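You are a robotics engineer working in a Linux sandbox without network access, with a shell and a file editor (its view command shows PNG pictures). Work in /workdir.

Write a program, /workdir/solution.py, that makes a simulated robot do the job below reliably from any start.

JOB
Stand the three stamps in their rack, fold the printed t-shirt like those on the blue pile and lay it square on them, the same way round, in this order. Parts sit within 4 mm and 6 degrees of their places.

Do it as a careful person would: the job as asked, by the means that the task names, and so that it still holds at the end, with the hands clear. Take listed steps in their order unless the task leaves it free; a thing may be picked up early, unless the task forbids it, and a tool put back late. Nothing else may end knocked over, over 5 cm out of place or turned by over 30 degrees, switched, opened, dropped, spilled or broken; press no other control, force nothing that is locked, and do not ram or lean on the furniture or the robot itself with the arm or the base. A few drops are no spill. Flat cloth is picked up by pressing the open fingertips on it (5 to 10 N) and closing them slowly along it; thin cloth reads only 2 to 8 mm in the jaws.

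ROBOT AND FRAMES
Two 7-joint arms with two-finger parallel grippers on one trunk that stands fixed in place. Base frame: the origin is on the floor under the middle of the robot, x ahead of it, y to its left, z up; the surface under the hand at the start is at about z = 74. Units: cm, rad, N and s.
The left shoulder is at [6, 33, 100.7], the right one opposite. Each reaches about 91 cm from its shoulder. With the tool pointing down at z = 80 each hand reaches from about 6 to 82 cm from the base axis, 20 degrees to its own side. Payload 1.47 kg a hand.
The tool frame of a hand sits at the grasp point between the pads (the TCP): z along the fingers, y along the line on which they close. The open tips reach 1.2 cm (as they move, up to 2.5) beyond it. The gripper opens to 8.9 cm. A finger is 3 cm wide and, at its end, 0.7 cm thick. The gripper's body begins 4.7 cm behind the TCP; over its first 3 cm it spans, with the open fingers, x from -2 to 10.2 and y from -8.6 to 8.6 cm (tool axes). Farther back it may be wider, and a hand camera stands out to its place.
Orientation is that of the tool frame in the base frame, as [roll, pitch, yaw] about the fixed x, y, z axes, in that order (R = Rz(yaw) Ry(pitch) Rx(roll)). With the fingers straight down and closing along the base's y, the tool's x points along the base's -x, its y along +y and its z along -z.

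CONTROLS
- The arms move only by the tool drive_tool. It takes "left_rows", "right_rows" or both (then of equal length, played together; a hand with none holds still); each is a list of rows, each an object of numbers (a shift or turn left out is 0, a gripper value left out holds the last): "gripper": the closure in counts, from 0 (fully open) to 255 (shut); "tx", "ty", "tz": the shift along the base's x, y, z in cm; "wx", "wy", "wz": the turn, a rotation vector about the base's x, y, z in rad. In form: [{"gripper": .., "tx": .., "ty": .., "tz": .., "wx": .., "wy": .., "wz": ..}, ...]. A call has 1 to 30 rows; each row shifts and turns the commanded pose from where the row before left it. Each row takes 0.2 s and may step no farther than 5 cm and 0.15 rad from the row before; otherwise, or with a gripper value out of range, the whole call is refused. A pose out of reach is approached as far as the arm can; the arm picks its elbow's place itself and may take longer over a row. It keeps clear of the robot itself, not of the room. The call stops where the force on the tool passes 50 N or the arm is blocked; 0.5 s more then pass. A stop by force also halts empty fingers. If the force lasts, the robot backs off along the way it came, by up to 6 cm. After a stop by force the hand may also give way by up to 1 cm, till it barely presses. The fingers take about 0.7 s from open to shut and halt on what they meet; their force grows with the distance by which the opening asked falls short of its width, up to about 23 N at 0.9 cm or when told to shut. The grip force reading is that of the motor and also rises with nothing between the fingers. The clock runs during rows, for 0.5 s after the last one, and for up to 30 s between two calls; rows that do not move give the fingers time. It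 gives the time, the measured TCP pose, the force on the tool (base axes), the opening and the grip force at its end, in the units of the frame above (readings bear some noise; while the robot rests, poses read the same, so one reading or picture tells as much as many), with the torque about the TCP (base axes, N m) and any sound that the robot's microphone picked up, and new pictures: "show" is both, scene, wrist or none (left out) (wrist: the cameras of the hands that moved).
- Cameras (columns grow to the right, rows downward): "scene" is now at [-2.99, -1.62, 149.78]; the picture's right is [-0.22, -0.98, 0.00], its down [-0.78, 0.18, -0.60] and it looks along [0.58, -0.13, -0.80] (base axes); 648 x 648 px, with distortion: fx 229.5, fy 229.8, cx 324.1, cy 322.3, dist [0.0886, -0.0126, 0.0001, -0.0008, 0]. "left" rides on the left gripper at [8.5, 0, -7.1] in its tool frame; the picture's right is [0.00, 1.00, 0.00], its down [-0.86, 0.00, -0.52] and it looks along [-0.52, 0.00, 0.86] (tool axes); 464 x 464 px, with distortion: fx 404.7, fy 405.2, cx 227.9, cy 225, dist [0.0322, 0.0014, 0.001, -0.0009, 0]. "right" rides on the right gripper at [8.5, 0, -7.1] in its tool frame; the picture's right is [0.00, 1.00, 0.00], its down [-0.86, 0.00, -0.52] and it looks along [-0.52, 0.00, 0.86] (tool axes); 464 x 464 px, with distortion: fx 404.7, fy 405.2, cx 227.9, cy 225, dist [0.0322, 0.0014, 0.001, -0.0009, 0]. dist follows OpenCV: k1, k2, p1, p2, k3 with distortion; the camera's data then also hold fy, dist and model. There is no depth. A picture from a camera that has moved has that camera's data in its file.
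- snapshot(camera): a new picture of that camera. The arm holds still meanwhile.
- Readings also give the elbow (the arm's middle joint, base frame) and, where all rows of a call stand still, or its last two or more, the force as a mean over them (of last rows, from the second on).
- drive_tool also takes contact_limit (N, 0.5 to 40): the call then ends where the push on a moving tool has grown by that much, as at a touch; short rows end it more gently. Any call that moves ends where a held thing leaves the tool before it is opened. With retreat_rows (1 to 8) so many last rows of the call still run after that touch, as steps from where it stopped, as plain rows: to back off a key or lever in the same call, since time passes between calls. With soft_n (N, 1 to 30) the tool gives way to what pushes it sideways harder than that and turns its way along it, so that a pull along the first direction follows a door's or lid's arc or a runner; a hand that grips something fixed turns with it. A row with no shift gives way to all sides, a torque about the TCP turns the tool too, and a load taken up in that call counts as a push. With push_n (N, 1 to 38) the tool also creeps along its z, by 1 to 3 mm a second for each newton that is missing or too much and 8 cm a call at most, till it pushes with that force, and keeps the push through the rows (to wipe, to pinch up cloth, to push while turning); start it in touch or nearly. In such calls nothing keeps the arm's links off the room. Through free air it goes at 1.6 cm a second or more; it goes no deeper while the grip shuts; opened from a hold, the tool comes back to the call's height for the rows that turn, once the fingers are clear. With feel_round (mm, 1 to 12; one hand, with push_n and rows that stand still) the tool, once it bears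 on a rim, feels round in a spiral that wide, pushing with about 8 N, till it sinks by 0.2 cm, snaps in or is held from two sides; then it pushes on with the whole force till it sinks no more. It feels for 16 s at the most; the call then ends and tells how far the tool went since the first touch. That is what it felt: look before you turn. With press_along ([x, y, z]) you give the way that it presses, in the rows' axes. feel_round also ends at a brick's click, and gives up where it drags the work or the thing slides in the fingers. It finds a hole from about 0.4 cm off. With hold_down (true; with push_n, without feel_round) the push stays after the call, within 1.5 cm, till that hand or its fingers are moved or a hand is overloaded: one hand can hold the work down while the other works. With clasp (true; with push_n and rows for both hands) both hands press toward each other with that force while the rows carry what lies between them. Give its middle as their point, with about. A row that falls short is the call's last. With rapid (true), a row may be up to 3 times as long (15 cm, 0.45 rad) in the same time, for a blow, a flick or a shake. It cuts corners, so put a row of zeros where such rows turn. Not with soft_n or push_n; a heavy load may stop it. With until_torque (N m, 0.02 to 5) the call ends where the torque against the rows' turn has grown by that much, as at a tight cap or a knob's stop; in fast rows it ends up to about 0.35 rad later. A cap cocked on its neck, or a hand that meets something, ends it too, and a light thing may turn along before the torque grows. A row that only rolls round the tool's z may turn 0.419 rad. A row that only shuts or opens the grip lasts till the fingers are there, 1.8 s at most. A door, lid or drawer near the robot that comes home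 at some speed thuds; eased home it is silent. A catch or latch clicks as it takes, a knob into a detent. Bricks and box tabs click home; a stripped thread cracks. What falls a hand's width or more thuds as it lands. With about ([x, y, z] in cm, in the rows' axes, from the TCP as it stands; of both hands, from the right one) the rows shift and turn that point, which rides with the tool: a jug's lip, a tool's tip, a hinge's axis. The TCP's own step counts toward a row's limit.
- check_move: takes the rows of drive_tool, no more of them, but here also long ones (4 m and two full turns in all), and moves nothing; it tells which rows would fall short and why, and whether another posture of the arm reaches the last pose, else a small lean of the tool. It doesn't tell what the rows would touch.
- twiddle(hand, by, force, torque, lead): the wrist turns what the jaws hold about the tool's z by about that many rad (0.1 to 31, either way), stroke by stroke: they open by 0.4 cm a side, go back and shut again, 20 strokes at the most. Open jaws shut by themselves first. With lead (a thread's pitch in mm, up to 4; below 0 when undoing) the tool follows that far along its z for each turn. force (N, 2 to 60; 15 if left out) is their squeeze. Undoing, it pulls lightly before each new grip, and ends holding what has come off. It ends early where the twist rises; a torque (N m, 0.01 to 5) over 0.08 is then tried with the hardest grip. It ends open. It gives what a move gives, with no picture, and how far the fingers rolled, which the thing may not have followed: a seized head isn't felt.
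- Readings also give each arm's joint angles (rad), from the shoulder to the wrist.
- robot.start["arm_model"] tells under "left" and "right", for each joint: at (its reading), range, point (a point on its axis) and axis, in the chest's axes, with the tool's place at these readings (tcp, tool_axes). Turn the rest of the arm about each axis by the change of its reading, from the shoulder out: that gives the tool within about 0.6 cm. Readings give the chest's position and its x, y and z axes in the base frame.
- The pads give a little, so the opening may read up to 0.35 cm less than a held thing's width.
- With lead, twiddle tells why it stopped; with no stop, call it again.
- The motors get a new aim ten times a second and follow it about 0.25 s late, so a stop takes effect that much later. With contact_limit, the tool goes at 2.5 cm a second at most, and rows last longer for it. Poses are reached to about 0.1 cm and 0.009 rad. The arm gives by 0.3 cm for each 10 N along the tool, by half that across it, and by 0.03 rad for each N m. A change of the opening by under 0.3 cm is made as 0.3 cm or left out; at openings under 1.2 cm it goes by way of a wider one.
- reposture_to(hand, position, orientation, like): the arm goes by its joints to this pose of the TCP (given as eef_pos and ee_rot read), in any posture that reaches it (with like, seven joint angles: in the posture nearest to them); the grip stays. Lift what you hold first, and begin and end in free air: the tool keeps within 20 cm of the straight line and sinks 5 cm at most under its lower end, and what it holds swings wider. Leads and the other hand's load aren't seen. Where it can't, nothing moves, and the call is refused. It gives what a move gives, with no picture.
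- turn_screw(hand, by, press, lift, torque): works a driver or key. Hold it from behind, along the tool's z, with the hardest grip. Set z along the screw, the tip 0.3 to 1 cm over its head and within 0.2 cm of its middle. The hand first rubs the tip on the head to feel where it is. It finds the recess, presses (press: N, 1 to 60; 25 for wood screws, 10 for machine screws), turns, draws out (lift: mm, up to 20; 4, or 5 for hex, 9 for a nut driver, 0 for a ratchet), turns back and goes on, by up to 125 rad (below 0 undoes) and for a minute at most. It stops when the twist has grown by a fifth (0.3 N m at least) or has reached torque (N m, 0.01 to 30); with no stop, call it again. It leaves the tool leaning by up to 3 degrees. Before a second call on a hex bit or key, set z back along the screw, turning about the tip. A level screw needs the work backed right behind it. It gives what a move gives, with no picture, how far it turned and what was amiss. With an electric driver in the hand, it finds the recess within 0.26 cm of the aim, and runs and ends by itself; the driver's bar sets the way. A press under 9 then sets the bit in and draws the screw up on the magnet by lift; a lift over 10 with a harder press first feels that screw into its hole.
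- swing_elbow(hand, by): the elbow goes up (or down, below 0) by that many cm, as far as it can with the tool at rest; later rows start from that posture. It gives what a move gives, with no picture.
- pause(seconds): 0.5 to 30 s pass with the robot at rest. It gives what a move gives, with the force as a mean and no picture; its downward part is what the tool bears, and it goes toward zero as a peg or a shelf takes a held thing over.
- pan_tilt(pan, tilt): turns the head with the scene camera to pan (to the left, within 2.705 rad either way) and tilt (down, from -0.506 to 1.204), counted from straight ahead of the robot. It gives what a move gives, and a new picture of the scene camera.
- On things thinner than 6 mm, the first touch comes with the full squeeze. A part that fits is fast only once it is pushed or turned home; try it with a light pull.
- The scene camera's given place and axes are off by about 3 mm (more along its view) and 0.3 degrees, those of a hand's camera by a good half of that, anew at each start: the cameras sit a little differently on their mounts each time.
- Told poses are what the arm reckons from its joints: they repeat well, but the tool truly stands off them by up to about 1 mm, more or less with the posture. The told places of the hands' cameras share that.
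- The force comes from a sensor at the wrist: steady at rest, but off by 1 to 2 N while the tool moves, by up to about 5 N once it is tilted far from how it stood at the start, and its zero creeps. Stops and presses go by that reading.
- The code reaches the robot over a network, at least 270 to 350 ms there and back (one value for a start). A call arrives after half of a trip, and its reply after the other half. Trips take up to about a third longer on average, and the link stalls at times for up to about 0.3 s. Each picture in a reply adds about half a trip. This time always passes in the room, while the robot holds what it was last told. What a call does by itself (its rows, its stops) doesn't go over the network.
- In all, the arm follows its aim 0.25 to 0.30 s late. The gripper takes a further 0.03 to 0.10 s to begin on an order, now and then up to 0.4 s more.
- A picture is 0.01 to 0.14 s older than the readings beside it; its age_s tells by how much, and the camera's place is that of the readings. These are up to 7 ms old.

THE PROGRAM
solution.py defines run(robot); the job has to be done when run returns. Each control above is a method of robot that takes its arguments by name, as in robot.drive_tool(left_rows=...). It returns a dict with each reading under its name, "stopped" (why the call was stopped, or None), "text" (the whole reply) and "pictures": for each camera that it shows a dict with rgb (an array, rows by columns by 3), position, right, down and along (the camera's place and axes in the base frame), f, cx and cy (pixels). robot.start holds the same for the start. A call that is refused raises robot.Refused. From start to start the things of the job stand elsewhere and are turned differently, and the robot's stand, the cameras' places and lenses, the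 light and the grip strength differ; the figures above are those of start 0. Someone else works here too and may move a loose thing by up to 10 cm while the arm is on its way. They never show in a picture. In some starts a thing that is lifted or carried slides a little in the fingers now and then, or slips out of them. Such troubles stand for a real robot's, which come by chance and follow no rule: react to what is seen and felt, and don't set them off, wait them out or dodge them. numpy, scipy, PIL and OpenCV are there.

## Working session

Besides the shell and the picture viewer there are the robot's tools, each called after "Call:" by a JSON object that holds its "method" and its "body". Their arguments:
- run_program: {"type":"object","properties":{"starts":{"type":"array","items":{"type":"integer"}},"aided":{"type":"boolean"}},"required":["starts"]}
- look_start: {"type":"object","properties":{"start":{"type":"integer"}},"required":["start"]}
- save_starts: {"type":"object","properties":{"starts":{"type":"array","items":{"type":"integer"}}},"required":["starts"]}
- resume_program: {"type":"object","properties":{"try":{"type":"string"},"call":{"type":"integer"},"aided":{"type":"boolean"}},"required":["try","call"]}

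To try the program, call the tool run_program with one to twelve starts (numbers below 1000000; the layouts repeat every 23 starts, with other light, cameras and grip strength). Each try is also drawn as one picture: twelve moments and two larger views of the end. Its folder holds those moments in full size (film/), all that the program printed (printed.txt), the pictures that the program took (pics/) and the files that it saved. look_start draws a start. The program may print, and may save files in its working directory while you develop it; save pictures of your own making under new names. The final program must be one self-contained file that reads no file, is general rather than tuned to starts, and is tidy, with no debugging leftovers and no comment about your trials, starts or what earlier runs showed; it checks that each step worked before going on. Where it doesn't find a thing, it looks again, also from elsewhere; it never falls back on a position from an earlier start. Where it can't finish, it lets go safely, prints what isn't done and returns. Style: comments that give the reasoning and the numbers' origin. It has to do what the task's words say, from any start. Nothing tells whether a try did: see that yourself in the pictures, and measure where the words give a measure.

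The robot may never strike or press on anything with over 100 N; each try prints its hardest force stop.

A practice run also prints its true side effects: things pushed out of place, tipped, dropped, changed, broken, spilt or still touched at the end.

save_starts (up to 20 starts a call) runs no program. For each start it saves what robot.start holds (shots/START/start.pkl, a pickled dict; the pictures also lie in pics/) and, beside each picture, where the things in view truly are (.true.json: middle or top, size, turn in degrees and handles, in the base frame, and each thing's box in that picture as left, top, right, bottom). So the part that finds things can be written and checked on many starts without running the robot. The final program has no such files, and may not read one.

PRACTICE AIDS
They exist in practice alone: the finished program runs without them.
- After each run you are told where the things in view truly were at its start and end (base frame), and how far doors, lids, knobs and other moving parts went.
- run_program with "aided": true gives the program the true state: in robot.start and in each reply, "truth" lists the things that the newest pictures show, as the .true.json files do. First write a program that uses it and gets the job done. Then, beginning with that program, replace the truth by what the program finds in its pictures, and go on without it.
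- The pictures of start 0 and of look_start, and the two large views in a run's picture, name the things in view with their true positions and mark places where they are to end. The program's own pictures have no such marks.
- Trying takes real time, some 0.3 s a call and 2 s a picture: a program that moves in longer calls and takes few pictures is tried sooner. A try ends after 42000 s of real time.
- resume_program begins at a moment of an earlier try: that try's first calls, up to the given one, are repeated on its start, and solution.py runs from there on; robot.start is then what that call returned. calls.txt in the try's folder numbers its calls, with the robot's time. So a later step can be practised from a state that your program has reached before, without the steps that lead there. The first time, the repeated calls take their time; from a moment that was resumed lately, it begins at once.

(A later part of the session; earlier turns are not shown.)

```bash
cd /workdir; ls; ls dev; ls -d runs/* | tail -5
```

```text
__pycache__
dev
pics
runs
shots
solution.py
start0
a.png
b.png
c.png
e1.py
e2.py
e3.py
e4.py
e5.py
e6.py
e7.py
ev.py
final016.png
final017.png
final018.png
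g1.py
harness.py
layouts.pkl
lib0.py
m1.py
m2.py
mock.py
mockall.sh
neck.py
own.py
p1_base.py
p2_stamps.py
p3_see.py
p3_v016.py
p4_fold.py
p4_old.py
p4_v012.py
p4_v015.py
p4_v016.py
p4_v017.py
p4_v018.py
pile.py
sh2.py
sh3.py
sheet.py
side.py
sleeves.py
st.py
t1.py
t10.py
t11.py
t12.py
t13.py
t14.py
t15.py
t2.py
t3.py
t4.py
t5.py
t6.py
t7.py
t8.py
t9.py
track.py
util.py
runs/019_start4
runs/019_start5
runs/019_start6
runs/019_start8
runs/019_start9
```

```bash
cd /workdir/dev; cat p4_fold.py
```

```text
# ----------------------------------------------------------------- finding room to fold

PIVOT = -5.0  # the middle of the shirt's weight, along its x
HALF_LINE = COLLAR - 2 * FOLDED[0]  # the last fold
TUCK_DRAW = 3.8  # how far tucking the hem draws the whole shirt that way
REACH = 69.5  # the level distance from a shoulder at which upright fingers reach the table


class Room(namedtuple("Room", "table rack pile")):
    """Plans where the shirt should lie for a fold. Its `needs` methods tell by how much a
    place falls short; their `at` takes a complex point from the shirt's axes to the base frame."""

    def side_fold_needs(self, at):
        """The left hand takes the hem and the right one the shoulder, with 18 cm between the
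        left hand and the right arm. The first fold moves the second one's line by 2 cm."""
        left, right = (flat(SHOULDER[hand]) for hand in HANDS)
        lacks = [self.table.front + 2 - at(HEM + 1 - 12.5j).real]
        for line in (-12j, 7j):
            hem, shoulder = at(HEM + 3 + line), at(COLLAR - 5.5 + line)
            aside = ((hem - right) / (shoulder - right)).imag * abs(shoulder - right)
            lacks += [abs(hem - left) - REACH, abs(shoulder - right) - REACH + 1, 18 - aside]
        return np.maximum(lacks, 0).sum(axis=0)

    def half_fold_needs(self, at, draw=0.0, overhang=1.0):
        """The hands stand side by side with their cameras outward, which their wrists allow
        up to 62 degrees off the arms' lines. They carry the fold 24.5 cm towards the table's
        edge, and a packet that hangs 7 cm over that slides off."""
        along, line = at(1) - at(0), HALF_LINE - draw
        end = line - 24.5
        lacks = [np.abs(np.angle(along, deg=True)) - 65]
        for hand, side in zip(HANDS, (1, -1)):
            lacks.append(self.table.front - overhang - at(end + FOLDED[1] * 1j * side).real)
            for x in (end, line):
                outward = at(x + 6.5j * side) - flat(SHOULDER[hand])
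                lacks += [abs(outward) - REACH + 0.5,
                          0.2 * (side * np.angle(along / outward, deg=True) - 62)]
        return np.maximum(lacks, 0).sum(axis=0)

    @staticmethod
    def lack(place, needs):
        return needs(lambda point: flat(place) + point * heading(place.yaw))

    def gap_to_others(self, points):
        """The lower shirt of the pile sticks out a little."""
        return np.minimum(gap_to_box(points, self.rack, *RACK[:2]),
                          gap_to_box(points, self.pile, *FOLDED) - 0.5)

    def best_place(self, shirt, spots, needs):
        """The place that meets the needs after the shortest slide on which the cloth touches
        nothing, and the hands that press on its `spots` stay in reach and on the table."""
        start = shirt.place
        moves = np.array(list(product(range(-14, 18), range(-10, 22), range(-60, 61, 5))), float)
        pivot = flat(start) + PIVOT * heading(start.yaw)

        def at(points, share=1.0):
            turned = np.multiply.outer(points - PIVOT, heading(start.yaw + share * moves[:, 2]))
            return pivot + share * flat(moves) + turned

        # The shirt may end a centimetre off, so the needs must be met with that to spare.
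        lack = np.mean([needs(lambda point: at(point) + error) for error in (1, 1j, -1, -1j)], 0)
        cost = 15 * lack + 0.6 * np.abs(flat(moves)) + 0.25 * np.abs(moves[:, 2])
        best = np.argsort(cost)[:4000]
        moves, cost = moves[best], cost[best]
        sparse = np.unique(np.round(flat(shirt.rim) / 2.5), return_index=True)[1]
        corners = cv2.convexHull(shirt.rim[:, :2].astype(np.float32))[:, 0]
        outline = np.r_[flat(shirt.rim[sparse]), flat(corners)]
        worst = 0
        for share in np.linspace(0.2, 1, 7):
            cloth = at(outline, share)
            faults = [2 - self.gap_to_others(cloth).min(axis=0),
                      self.table.front - 6 - cloth.real.min(axis=0)]
            for hand, spot in spots.items():
                # By leaning, a hand can bring its wrist 12 cm nearer to the hem.
                tips, wrists = at(flat(spot), share), at(flat(spot) - np.array([0, 12]), share)
                faults += [abs(wrists - flat(SHOULDER[hand])).min(axis=0) - REACH,
                           self.table.front + 5 - tips.real, 9 - self.gap_to_others(tips)]
            worst = np.maximum(worst, faults)
        best = np.argmin(cost + 30 * worst.sum(axis=0))
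        note('move', moves[best], worst[:, best])  #DEV
        origin = at(0)[best]
        return Place(origin.real, origin.imag, start.z, start.yaw + moves[best, 2])


# ----------------------------------------------------------------------------- folding

def corner_at(point, rot, opening, step=2.2):
    """Like `tips_at`, but for the height of the tips' lower corners, 1.2 cm from their middle."""
    return raised(tips_at(point, rot, opening), 1.2 * abs(rot[2, 0]), step)


def ridge_pose(point, yaw, side, lean=0.0, sideways=0.0, opening=0.0, step=2.2):
    """The pose for a ridge across `yaw`: the fingers shut along it, with the camera on their
    left (`side` 1) or right (-1). `lean` swings the tips towards `yaw`, `sideways` towards
    the camera."""
    tilt = spin(spin([0, 0, yaw]) @ [0, -lean, 0])
    return corner_at(point, tilt @ tool(yaw - 90 * side, -sideways), opening, step)


def first_in_reach(hand, ways, spare=0.0):
    """The first of some poses that the arm reaches, or else the nearest."""
    return min(ways, key=lambda way: max(stretch(hand, way), MAX_STRETCH - spare))


def press_pose(hand, point, yaw, opening, most=50):
    """A hand pressing on `point`, its wrist leaning towards `yaw` as little as its reach needs."""
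    return first_in_reach(hand, [corner_at(point, tool(yaw, -lean), opening)
                                 for lean in range(0, most + 1, 2)], spare=0.5)


class Drag:
    """The right hand's way from the packet's fold to the pile's.

    The packet follows the hand like a trailer. For a sheet that is pulled at one end, the
    point that does not skid lies about three quarters of the way back. This axle is led
    along a smooth curve, so that the packet arrives in line with the pile.
    """

    def __init__(self, packet, length, pile):
        pinched = (V['inset'] - length / 2, 0, 0)
        backs = heading([pile.yaw + V['over'], packet.yaw])
        axles = flat([place.to_base(pinched) for place in (pile, packet)]) + V['trail'] * backs
        self.distance = abs(axles[1] - axles[0])
        self.curve = CubicHermiteSpline([0, self.distance], axles, backs)
        self.floor = packet.z - PILE_TOP
        # One sideways lean has to serve all the way, as changing it would twist the fold.
        for self.sideways in range(0, 55, 3):
            if max(stretch("right", way) for way in [self.grip()] + self.path()) <= MAX_STRETCH:
                break
        note('lean', 'sideways', self.sideways)  #DEV

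    def pose(self, to_go, slack, height, lean, opening=0.0, step=1.5, leeway=24):
        """`slack` is how much nearer to the axle the hand is than with the packet lying flat."""
        back = np.angle(self.curve(max(to_go, 0), 1), deg=True)
        tips = self.curve(max(to_go, 0)) - (V['trail'] - slack) * heading(back)
        return first_in_reach("right", [
            ridge_pose((tips.real, tips.imag, PILE_TOP + height), back, -1, lean + more,
                       self.sideways, opening, step)
            for more in sorted(range(-leeway, leeway + 1, 3), key=abs)])

    def grip(self):
        """One finger on the packet, the other a little lower just ahead of its fold."""
        return self.pose(self.distance, 0, self.floor, V['plean'], opening=V['tpinch'], leeway=0)

    def path(self):
        """Held 8 cm over the pile, too little of the packet's weight rubs on the top shirt to
        take it along. Hanging from there uses up 3.7 cm of the packet's length, which the hand
        gives back as it comes down."""
        up, lean = V['up'], V['lean']
        slack = lambda height: np.interp(height, [1.8, 5, 8, 10], [V['short'], 1.9, V['slack'], 5.3])
        ways = [self.pose(self.distance, 0, self.floor + 1.5, V['plean'], step=1),
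                self.pose(self.distance - 1.5, 1, (self.floor + up) / 2, 16)]
        for to_go in np.linspace(self.distance - slack(up) - 2, 0, 12):
            height = np.interp(to_go, [0, V['glide']], [V['low'], up])
            ways.append(self.pose(to_go, slack(height), height, lean))
        height = (V['low'] + 1.8) / 2
        return ways + [self.pose(0, slack(height), height, (lean + V['lean2']) / 2, step=1), self.pose(0, V['short'], 1.8, V['lean2'], step=1)]

    def release(self):
        short, wide, lean = V['short'], V['ropen'], V['lean2']
        return [self.pose(0, short, 1.8, lean, opening=wide / 2), self.pose(0, short, 1.8, lean, opening=wide),
                self.pose(0, short - 1, 2.8, lean, opening=wide, step=0.7),
                self.pose(0, short - 2, 7, lean, opening=wide)]


class ShirtJob:
    """Folds the t-shirt and lays it on the pile.

    It lies print up and has to end so, with its sides and its lower half underneath. So each
    fold is pinched up by both hands and lifted until the part beyond it hangs free. Carried
    outward and down again, the shirt then settles on that part.
    """

    def __init__(self, arms, table, rack):
        self.arms, self.table, self.rack = arms, table, rack
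        self.shirt = self.pile = self.clutter = None

    def run(self):
        """Each round takes the step that the shirt's measured shape calls for, so a step that
        came to nothing is done again."""
        in_sight = False
        for _ in range(11):  # five steps, and as many to spare
            try:
                if not in_sight:
                    self.find_both()
                    in_sight = True
                low, high = self.shirt.box
                if low[1] < -16 or high[1] > 16:  # halfway between a fold and a sleeve's end
                    self.fold_side(-1 if low[1] < -16 else 1)
                elif low[0] < HEM + 4:
                    self.tuck_hem()
                elif not self.shirt.is_packet:
                    self.fold_in_half()
                else:
                    self.lay_on_pile()
                    return
            except Mishap as mishap:
                print(f"Looking again, as {mishap}.")
                self.arms.set_fingers(HANDS, 4.0)
                self.arms.rise(HANDS, 16)
                in_sight = False
        raise Trouble("the t-shirt could not be folded")

    # Looking

    def overviews(self):
        """Pictures to search in: first the head's, then the right hand's from several places."""
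        for hand in HANDS:
            self.arms.park(hand)
        picture = self.arms.picture("scene")
        self.clutter = find_clutter(picture)
        yield picture
        for left in (25, 50, 75):
            point = np.array([self.table.front + 28, self.table.right + left, TABLE])
            yield self.arms.look_down("right", point, 56, -90)

    def find_both(self):
        found = []
        for picture in self.overviews():
            for shirt in find_shirts(Plan(picture, (62, -30, CLOTH), 75, 2)):
                if all(abs(flat(shirt.place) - flat(other.place)) > 15 for other in found):
                    found.append(shirt)
            if len(found) >= 2:
                break
        else:
            raise Mishap("the t-shirt or the pile was not found")
        if self.shirt is None:
            found.sort(key=lambda shirt: shirt.area)
        else:
            found.sort(key=lambda shirt: abs(flat(shirt.centre) - flat(self.pile)))
            found[-1].point_collar(self.shirt.place.yaw)
        self.measure_pile(found[0].place)
        self.shirt = self.measure(found[-1].place, found[-1].is_packet)

    def measure_pile(self, place):
        self.pile = self.measure(place._replace(z=PILE_TOP), folded=True).centre
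        note('pile', self.pile)  #DEV

    def look_at(self, place, folded):
        """A plan of the shirt at about `place`, from as near as all of it stays in view."""
        self.arms.park("left")
        self.arms.open_wide("right")
        ahead, distance, yaw = (2, 42, 180) if folded else (-1.5, 56, -90)
        aim = place.to_base((ahead, 0, 0))
        return Plan(self.arms.look_down("right", aim, distance, yaw), aim, 42, 6)

    def measure(self, place, folded=False):
        """A shirt that lies well off the expected place is cut off in the picture, so it is
        looked at again."""
        for _ in range(3):
            shirts = find_shirts(self.look_at(place, folded))
            if not shirts:
                break
            shirt = min(shirts, key=lambda shirt: abs(flat(shirt.place) - flat(place)))
            error, place = abs(flat(shirt.place) - flat(place)), shirt.point_collar(place.yaw).place
            note('shirt', shirt.place, shirt.area, shirt.box, error, [shirt.span(1, x) for x in ((-25, -15, -6, 4, 12) if shirt.box[0][0] < -26 else (-2, 4, 10))])  #DEV
            show_truth(self.arms)  #DEV
            if error < 6:
                return shirt
        raise Mishap("a shirt is not where it should be")

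    def check_unmoved(self):
        """Someone may have moved shirt or pile since they were measured. The arms hide some of
        the blue from the head, but only such a move brings blue to where there was none."""
        plan = Plan(self.arms.picture("scene"), (62, -30, CLOTH), 70, 2)
        known = plan.silhouette(self.pile, [box_corners(*FOLDED, TABLE - PILE_TOP, 0)])
        known |= plan.silhouette(self.shirt.place, [self.shirt.rim])
        strange = plan.cloth() & plan.grown(known, 12) & ~plan.grown(known, 1.5)
        note('strange', strange.sum() / plan.scale ** 2)  #DEV
        if strange.sum() > 35 * plan.scale ** 2:  # as from a shirt's edge moved by 2.5 cm
            raise Mishap("something was moved")

    # Handling cloth

    def come_down_on(self, ways):
        """Bring the tips to just over the cloth. The left hand comes in from its own side, to
        keep clear of the right one."""
        arms = self.arms
        for hand, aside in (("right", 0), ("left", 7)):
            if hand in ways:
                above = ways[hand]._replace(pos=ways[hand].pos + (0, aside, 12))
                arms.travel(hand, drawn_in(hand, above))
        arms.follow({hand: [raised(way, 3.5), raised(way, 0.25 + 1.2 * abs(way.rot[2, 0]), 1.2)]
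                     for hand, way in ways.items()}, show="scene")

    def holds_cloth(self, hands):
        """Empty jaws read 0, two layers of cloth 3 mm."""
        return min(self.arms.opening(hand) for hand in hands) > 0.15

    def pinch(self, hands):
        """Press the open tips on the cloth and shut them slowly along it."""
        arms = self.arms
        opening = max(arms.opening(hand) for hand in hands)
        widths = [opening, opening, *np.linspace(opening, 1.3, int(opening / 0.7)), 0, 0]
        arms.follow({hand: [arms.pose(hand)._replace(opening=width) for width in widths]
                     for hand in hands}, push_n=7, press_along=[0, 0, -1])
        return self.holds_cloth(hands)

    def make_fold(self, grip, path, release):
        """Each corner of the paths gives both hands' waypoints."""
        def follow(corners):
            return self.arms.follow({hand: [corner[hand] for corner in corners] for hand in HANDS})

        self.come_down_on(grip)
        self.check_unmoved()
        if not self.pinch(HANDS):
            raise Mishap("a pinch caught no cloth")
        if not (follow(path) and self.holds_cloth(HANDS)):
            # Laid back where it was, the cloth falls open rather than in a heap.
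            follow(path[:1])
            raise Mishap("the cloth slipped from the fingers")
        follow(release)
        self.arms.rise(HANDS, 16)

    def slide(self, paths):
        """The pads grip cloth better than the table does, so a light press takes it along."""
        self.come_down_on({hand: path[0] for hand, path in paths.items()})
        self.check_unmoved()
        # The first rows stand still while the press builds up.
        self.arms.follow({hand: [raised(way, self.arms.pose(hand).pos[2] - path[0].pos[2], 1.9)
                                 for way in [path[0]] * 4 + path] for hand, path in paths.items()},
                         push_n=4, press_along=[0, 0, -1])
        self.arms.rise(HANDS, 16)

    def make_room(self, needs, spots, opening):
        """Slide the shirt, pressed at `spots`, until it lies as the next folds need it."""
        room = Room(self.table, self.rack, self.pile)
        needs = partial(needs, room)
        pressed = {hand: (*spot, 0) for hand, spot in zip(HANDS, spots)}
        for _ in range(3):
            start = self.shirt.place
            if room.lack(start, needs) < 0.6:
                return
            goal = room.best_place(self.shirt, pressed, needs)
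            note('goal', goal, room.lack(start, needs), room.lack(goal, needs))  #DEV
            if room.lack(goal, needs) > room.lack(start, needs) - 0.5:
                return
            pivots = np.linspace(start.at(PIVOT, 0, start.z), goal.at(PIVOT, 0, goal.z), 7)
            places = [Place(*pivot).at(-PIVOT, 0, start.z) for pivot in pivots]
            self.slide({hand: [press_pose(hand, place.to_base(spot), place.yaw + 180, opening)
                               for place in places] for hand, spot in pressed.items()})
            self.shirt = self.measure(goal)

    # The folds

    def fold_side(self, side):
        """Fold the right (-1) or the left side (1) under, with its sleeve."""
        first = side < 0
        if first:
            self.make_room(Room.side_fold_needs, ((-19, 12), (3, -12)), opening=6)
        place = self.shirt.place
        line = side * V['line']
        hem, shoulder = self.shirt.span(0, line)
        ends = {"left": hem + 2.8, "right": shoulder - 2.8}  # the whole fingertips on the cloth
        # Side and sleeve are 16.5 cm wide, which sets the height. The first fold ends 3 cm
        # farther out, which draws the sleeve straight; the second would open the first that way.
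        inward, top, end = (V['in1'], V['top1'], V['end1']) if first else (V['in2'], V['top2'], V['end'])

        def tips(hand, out, up):
            return place.at(ends[hand], line + side * (out - V['taper'] * (hand == 'left')), CLOTH + up).pos

        def leaned(hand):
            """The hand leans along the fold, as little as its reach needs."""
            for lean in sorted(range(-24, 25, 6), key=abs):
                rot = tool(place.yaw + 180, lean)
                if all(stretch(hand, tips_at(tips(hand, *corner), rot)) < MAX_STRETCH
                       for corner in ((0, 0), (inward, top), (end + 1.5, 0))):
                    return rot
            raise Mishap("a side fold is out of reach")

        rots = {hand: leaned(hand) for hand in HANDS}

        def ways(out, up, step=2.4, opening=0.0):
            return {hand: tips_at(tips(hand, out, up), rots[hand], opening, step) for hand in HANDS}

        lift = [ways(-0.5, 2, 1), ways(-3, 7), ways(-8, top - 3), ways(inward + 1, top),
                ways(inward, top)]
        lay = [ways(inward + 2, top - 1), ways(end - 10, 10), ways(end - 6.5, 4.3),
               ways(end - 3, 2.3, 1.5), ways(end, 1.2, 1.2)]
        release = [ways(end, 1.2, 1, 2.2), ways(end + 1.5, 2, 1, 2.2), ways(end + 1.5, 5, 2.4, 2.2)]
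        self.make_fold(ways(0, 0, opening=4.5), lift + lay, release)
        self.shirt = self.measure(place.at(0, side * (end + 1), TABLE + 1.0))

    def fold_across(self, line, corners):
        """Pinch the strip up at `line` along its x, with a hand 2.5 cm in from each side where
        it holds the side's flap too, and carry it through corners (x, height, lean)."""
        edges = self.shirt.span(1, line, 2)
        ridge = self.shirt.place.at(line, np.mean(edges), TABLE + 0.7)
        half = np.ptp(edges) / 2 - V['hinset']

        def ways(x, up, lean, step=2.2, opening=0.0, apart=0.0):
            # Both hands lean alike, and more than asked where their reach needs it.
            for more in range(0, 45, 3):
                both = {hand: ridge_pose(ridge.to_base((x, side * (half + apart), up)), ridge.yaw,
                                         side, lean + more, 0, opening, step)
                        for hand, side in zip(HANDS, (1, -1))}
                if all(stretch(hand, way) < MAX_STRETCH for hand, way in both.items()):
                    return both
            raise Mishap("a fold across is out of reach")

        end, low, lean = corners[-1]
        path = [ways(0, 2, 0, 1), *(ways(*corner) for corner in corners[:-1]),
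                ways(end, low, lean, 1.2)]
        release = [ways(end, low + 0.3, lean, 1, 2.8), ways(end - 1.5, 2.8, lean, 1, 2.8),
                   ways(end - 3, 6.5, lean, 2.2, 2.8), ways(end - 3, 15, 0, 4.5, 2.8, apart=6)]
        self.make_fold(ways(0, 0, 0, opening=V['hpinch'] if line > -12 else V['apinch']), path, release)

    def tuck_hem(self):
        """The lower half is too long to hang free without the sleeves rising and falling open.
        So its last 9 cm are turned under first, with the hands leaning to swing them back."""
        print('STRIP')  #DEV
        self.make_room(partial(Room.half_fold_needs, draw=TUCK_DRAW), ((-24, 4), (3, 0)), 8)
        H, back, lean, end = V['HA'], V['backA'], V['leanA'], V['endA']
        self.fold_across(self.shirt.box[0][0] + V['tuck'],
                         [(0.4 * back, 0.6 * H, lean / 2), (back, H, lean), (end + 6, H - 2.5, lean), (end + 2.5, 3.5, lean), (end, 1.7, lean)])
        self.shirt = self.measure(self.shirt.place.at(end, 0, TABLE + 1.0))
        stereo(self.arms, self.shirt.centre, 44)  #DEV

    def fold_in_half(self):
        """The fold goes in an arch over the tucked hem, and so unrolls the rest after it."""
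        print('HALF')  #DEV
        self.make_room(partial(Room.half_fold_needs, overhang=4), ((-17, 4), (3, 0)), 8)
        low, high = self.shirt.box
        line = high[0] - COLLAR + HALF_LINE
        tuck = low[0] - line
        H, lean, end = V['H'], V['hlean'], tuck - V['flat']
        self.fold_across(line, [(-2, 0.55 * H, 0), (tuck / 2, 0.87 * H, 0), (tuck + V['back'], H, 0), (end + 7, H - V['sink'], lean / 2),
                                (end + 3, 4.5, lean), (end, 1.7, lean)])
        self.shirt = self.measure(self.shirt.place.at(end + 1, 0, TABLE + 2.0), folded=True)
        stereo(self.arms, self.shirt.centre)  #DEV

    # Onto the pile

    def lay_on_pile(self):
        """Only the right hand reaches the pile, and hanging from one hand the packet would
        crumple. So it is slid round behind the pile and dragged up from there, fold first:
        that is the one edge at which a pinch holds both of its halves."""
        print('PACKET')  #DEV
        self.measure_pile(self.pile.at(PRINT_OFFSET, 0, PILE_TOP))
        goal = self.behind_pile()
        for _ in range(3):
            packet = self.shirt.centre
            if abs(flat(packet) - flat(goal)) < 3.5 and abs(wrap(packet.yaw - goal.yaw)) < 15:
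                break
            self.slide_packet(goal)
        note('beside', self.pile.to_own(self.shirt.centre.pos), self.shirt.place.yaw - self.pile.yaw)  #DEV
        self.drag_onto_pile()
        dev_after(self)  #DEV
        self.check_result()

    def behind_pile(self):
        """The packet's place before the drag: pointing at the pile's far end, its fold 4.5 cm
        clear for a finger, and as little round to the left as reach and clutter allow."""
        for turn in range(V['turn'], 90, 5):
            way = heading(turn)
            clear = ((complex(*FOLDED) - V['aim']) / way).real + 4.5
            middle = V['aim'] + (clear + FOLDED[0]) * way
            place = self.pile.at(middle.real, middle.imag, TABLE + 1.4, turn)
            # Leaning by over 36 degrees, only the corners of the tips would meet the cloth.
            pinch = ridge_pose(place.to_base((V['inset'] - FOLDED[0], 0, -0.7)), place.yaw, -1, V['plean'], 36)
            if (max(stretch("right", pinch) + 1, stretch("right", self.press_on(place, place, most=36)))
                    < MAX_STRETCH and gap_to_box(self.clutter, place, *FOLDED).min(initial=9) > 3):
                note('turn', turn)  #DEV
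                return place
            note('noturn', turn, stretch("right", pinch) + 1, stretch("right", self.press_on(place, place, most=36)), gap_to_box(self.clutter, place, *FOLDED).min(initial=9))  #DEV
        raise Mishap("there is no room behind the pile")

    @staticmethod
    def press_on(place, goal, most=50):
        """The pose that slides the packet at `place` towards `goal`. The hand presses 2 to 5 cm
        off its middle, on the side that will be nearest at the goal, and leans from there."""
        inward = goal.to_own(SHOULDER["right"]) * (1, 1, 0)
        spot = inward * np.clip(1 - 76 / np.linalg.norm(inward), 0.03, 0.06)
        return press_pose("right", place.to_base(spot), place.yaw + bearing(inward),
                          FULL_OPENING, most)

    def slide_packet(self, goal):
        """By way of a stop 27 cm to the pile's left, where the packet can turn clear of it."""
        start = self.shirt.centre
        start = start._replace(z=goal.z, yaw=goal.yaw + wrap(start.yaw - goal.yaw))
        back, left, _ = self.pile.to_own(goal.pos)
        left = max(left, min(27, self.pile.to_own(start.pos)[1]))
        stop = self.pile.at(back, left, goal.z, goal.yaw - self.pile.yaw)
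        route = np.r_[np.linspace(start, stop, 7), np.linspace(stop, goal, 5)[1:]]
        path = [self.press_on(Place(*place), goal) for place in route]
        note('lean', 'slide', np.degrees(np.arccos(-path[-1].rot[2, 2] * .99999)))  #DEV
        self.slide({"right": path})
        self.shirt = self.measure(goal.at(PRINT_OFFSET, 0, TABLE + 2.0), folded=True)

    def drag_onto_pile(self):
        arms, packet = self.arms, self.shirt.centre._replace(z=TABLE + 1.2)
        for attempt in range(3):
            drag = Drag(packet, self.shirt.size[0], self.pile)
            self.come_down_on({"right": drag.grip()})
            if attempt == 0:
                self.check_unmoved()
            if V.get('slip') and attempt == 0:  #DEV
                self.pinch(["right"]); w = drag.path()[:V['slip']]; arms.move("right", *w, *[w[-1]._replace(opening=2.5)] * 5, *[w[-1]._replace(opening=0)] * 4); drag.path = lambda: w[-1:]; self.pinch = lambda h: self.__dict__.pop('pinch')  #DEV
            if (self.pinch(["right"]) and arms.move("right", *drag.path())
                    and self.holds_cloth(["right"])):
                arms.move("right", *drag.release())
                return
            packet = self.find_slipped()
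        raise Trouble("the folded t-shirt keeps slipping from the fingers")

    def find_slipped(self):
        """A packet that has slipped lies behind the hand and in line with it. It may overlap the
        pile, blue on blue, so only its print tells just where."""
        self.arms.set_fingers(["right"], 3.5)
        pose = self.arms.pose("right")
        tips = Place(*(pose.pos + tip_length(0) * pose.rot[:, 2]), bearing(-pose.rot[:, 1]))
        on_pile = gap_to_box(flat(tips), self.pile, *FOLDED) < 0
        guess = tips.at(5, 0, (PILE_TOP if on_pile else TABLE) + 2.0)
        plan = self.look_at(guess, folded=True)
        near = np.linalg.norm(plan.points - guess.pos, axis=-1) < PRINT_RADIUS + 3
        middle = find_print(plan, hull_of(plan.cloth()) & near)
        if middle is None:
            raise Mishap("the folded t-shirt slipped from the fingers")
        note('slipped', guess, middle); show_truth(self.arms)  #DEV
        return Place(*middle, guess.yaw).at(-PRINT_OFFSET, 0, guess.z - 0.8)

    def check_result(self):
        """From above, shirt and pile make one outline, which shows whatever overhangs."""
        both = self.measure(self.pile.at(PRINT_OFFSET, 0, PILE_TOP + 1.5), folded=True)
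        outline = self.pile.to_own(both.place.to_base(both.rim))[:, :2]
        overhang = (np.abs(outline) - FOLDED).max()
        oversize = (both.size - 2 * np.array(FOLDED)).max()
        skew = abs(wrap(both.place.yaw - self.pile.yaw))
        report = (f"its edges up to {overhang:.1f} cm and its size {oversize:.1f} cm beyond "
                  f"the pile's, turned by {skew:.0f} degrees")
        stereo(self.arms, both.centre)  #DEV
        if max(overhang, oversize) > 2.5 or skew > 6:
            raise Trouble(f"the t-shirt is not neat on the pile, with {report}")
        print(f"The t-shirt lies on the pile, with {report}.")
```

```bash
cd /workdir/dev; cat e5.py; cat harness.py
```

```text
KEY={0:43.52,1:49.49,2:37.87,3:38.39,4:41.78,5:48.23,6:40.93,7:38.34,8:38.06,9:38.92,10:43.95,11:56.43,12:44.73,13:43.8,14:43.85,15:45.48,16:40.04,17:39.12,18:36.74,19:44.02,20:47.98,21:41.05,22:38.94}
V={}
BASE=dict(top1=17,in1=-12,end1=4.5,top2=16,in2=-15.5,end=.5,taper=0,line=8.8,
  tuck=9,HA=10,backA=8,leanA=40,endA=-2,apinch=4.5, H=13,back=3,flat=11.5,sink=3,hinset=2.2,hpinch=4.5,hlean=20,
  turn=20,aim=10,plean=8,inset=1.3,tpinch=5.5,trail=15,over=3,up=8,low=8,glide=10,lean=25,slack=3.7,short=.8,ropen=3.5,lean2=0,trim=2.5,tx=0,topen=8.9,spread=3)
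VAR={
 0:dict(low=3,trim=1.5), 1:dict(up=4.5,low=3,lean=40,lean2=20,trim=4), 4:dict(up=6,low=2.5,lean=35,lean2=20,H=12,back=1.5), 5:dict(low=2.5,glide=6,tx=5,topen=4),
 6:dict(up=5.5,low=4,lean=45,lean2=30,trim=1.5,tx=4), 8:dict(up=10,low=3,glide=14,H=12,back=1.5,trim=1), 9:dict(up=7,low=7,lean=50,lean2=35,spread=6),
 10:dict(up=3.5,low=2,lean=45,lean2=30,tx=6,topen=0), 12:dict(low=3,trail=14), 18:dict(up=6,low=3,lean=35,lean2=15,trail=14,spread=2), 20:dict(trail=13,trim=6), 19:dict(up=6,low=3,trail=15,H=12,back=1.5,trim=1.5),
}
def dev_after(j):
    arms=j.arms
    def look():
        b=j.measure(j.pile.at(PRINT_OFFSET,0,PILE_TOP+1.5),folded=True); print('   P',[(t['centre'],t['yaw']) for t in arms.robot.truth if t['name'].startswith('folded')]); return b
    b=look(); stereo(arms,b.centre)
    print('SPREAD')
    for x in (-4,3):
        w=press_pose('right',j.pile.at(x,-4,PILE_TOP+2).pos,j.pile.yaw+180,1.5); j.come_down_on({'right':w})
        arms.move('right',*[arms.pose('right')._replace(opening=o) for o in [1.5]*6+[2.2,2.9,3.6,4.3,5,5.7,6.4,6.4]],push_n=V['spread'],press_along=[0,0,-1]); arms.rise(['right'],16)
    b=look(); stereo(arms,b.centre)
    print('TRIM')
    t=[t for t in arms.robot.truth if t['name'].startswith('printed')][0]; n=j.pile.to_own(t['neck']); sg=-np.sign(n[1]) or 1
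    hinge=j.pile.at(-9,0,PILE_TOP+1.8)
    j.check_unmoved=lambda:None
    w=[press_pose('right',hinge._replace(yaw=hinge.yaw+sg*a).to_base((9+V['tx'],0,0)),hinge.yaw+sg*a+180,V['topen']) for a in (0,1,2,3,4,5,6)]
    j.come_down_on({'right':w[0]})
    arms.move('right',*[raised(v,arms.pose('right').pos[2]-w[0].pos[2]) for v in [w[0]]*7+w+[w[-1]]],push_n=V['trim'],press_along=[0,0,-1]); arms.rise(['right'],16)
    look()
def set_variant(start):
    n=min(KEY,key=lambda k:abs(KEY[k]-start['left_eef_pos'][0])); V.clear(); V.update(BASE,**VAR.get(n,{}))
def run(robot):
    robot=Spy(robot)
    arms=Arms(robot)
    set_variant(robot.start)
    for h in HANDS: arms.park(h)
    arms.reading=robot.pan_tilt(pan=-0.15,tilt=0.93)
    table=find_table(arms.picture('scene')); note('table',table)
    sj=StampJob(arms,table)
    try: sj.run()
    except Trouble as e: print('TROUBLE',e)
    print('SHIRT')
    j=ShirtJob(arms,table,sj.rack)
    try: j.run()
    except Exception as e:
        import traceback; print(traceback.format_exc())
    side_views(arms,j.pile.shifted([-4,0,0]),(290,))


import time as _time
_T0=_time.time()
import os as _os, builtins as _b
def print(*a):
    if _os.path.exists('harness.py'): return _b.print(*a)
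    with open('log.txt','a') as f: _b.print(*a,file=f)
def _fmt(a):
    if isinstance(a,str): return a
    try: return str(np.round(np.array(a,float),2).tolist())
    except Exception: return str(a)
def note(*a): print('   #',*map(_fmt,a))
class Spy:
    def __init__(s,r): s._r=r; s.start=r.start; s.Refused=r.Refused; s.n=0; s.truth=r.start.get('truth'); s.log=[]
    def __getattr__(s,name):
        f=getattr(s._r,name)
        def g(**k):
            try: L=f(**k)
            except s.Refused as e:
                print('REFUSED',name,e,{a:_fmt(b) for a,b in k.items() if 'rows' not in a}); raise
            s.n+=1
            if L.get('truth'): s.truth=L['truth']
            hs=[h for h in HANDS if h+'_rows' in k or k.get('hand')==h]
            extra=[l for l in L['text'].split('\n') if l.split(':')[0] not in s.start and 'joints allow' not in l and not l.startswith('pictures') and 'mean force' not in l and l!='taken']
            if 't' in L and 'left_eef_pos' in L:
                print(f"@{s.n} [{L['t']:.0f}|{_time.time()-_T0:.0f}] {name[:5]}",*[f"{h[0]}:{L[h+'_eef_pos']} F{L[h+'_wrist_force']} w{L[h+'_gripper_width']} e{np.round(L[h+'_elbow']).astype(int).tolist()} j{np.round(L[h+'_joint angles'],1).tolist()}" for h in hs],*list(L.get('pictures',{})),'|'.join(extra)[:230])
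                s.state={a:b for a,b in L.items() if a not in('pictures','text','truth')}
            else: print(f"@{s.n} {name}",*list(L.get('pictures',{})),'|'.join(extra)[:230])
            for c,p in L.get('pictures',{}).items():
                s.log.append((s.n,c,np.round(p['position'],2).tolist(),getattr(s,'state',None),L.get('truth')))
                import pickle; pickle.dump(s.log,open('log.pkl','wb'))
            return L
        return g
def show_truth(arms):
    for t in arms.robot.truth or []:
        if t['name'].startswith('printed'): print('   T',t['centre'],t['top_z'],t['own_corners'],t['neck'],t['lies_open'],{k:v for k,v in t.items() if k not in('name','box','corners','centre','top_z','own_corners','neck','lies_open')})
def side_views(arms,place,yaws=(90,180,270)):
    for y in yaws:
        try:
            rot=tool(place.yaw+y,12 if y!=180 else -8); aim=place.to_base((4,0,1)); view=rot@[-.52,0,.86]
            arms.travel('right',Waypoint(aim-34*view-rot@CAMERA_ON_TOOL,rot)); arms.picture('right')
        except Trouble as e: print(e)
def stereo(arms,place,d=35):
    try:
        arms.look_down('right',place.pos-(3,0,0),d,180); w=arms.pose('right'); print('STEREO',_fmt(place))
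        for o in ((0,5,0),(0,-5,0),(-5,0,0)):
            v=w._replace(pos=w.pos+o); arms.move('right',v,v,v,show='wrist')
    except Trouble as e: print(e)
from scipy.spatial import cKDTree
DROPS=[]
def dev_drop(job,lifted,path):
    # development only: open the fingers in mid carry, to practise the recovery
    if sys._getframe(2).f_code.co_name!='insert' or not DROPS: return False
    d=DROPS.pop(0)
    if d is None: return False
    k,tilt,off=d
    ways=([lifted]+path)[:k+1]; w=ways[-1]; w=w._replace(pos=w.pos+off,rot=w.rot@spin(tilt))
    job.arms.move('left',*ways,w,w,w._replace(opening=8),w._replace(opening=8),w._replace(opening=8),ways[-1]._replace(opening=0)); print('DROPPED'); return True
import sys
```

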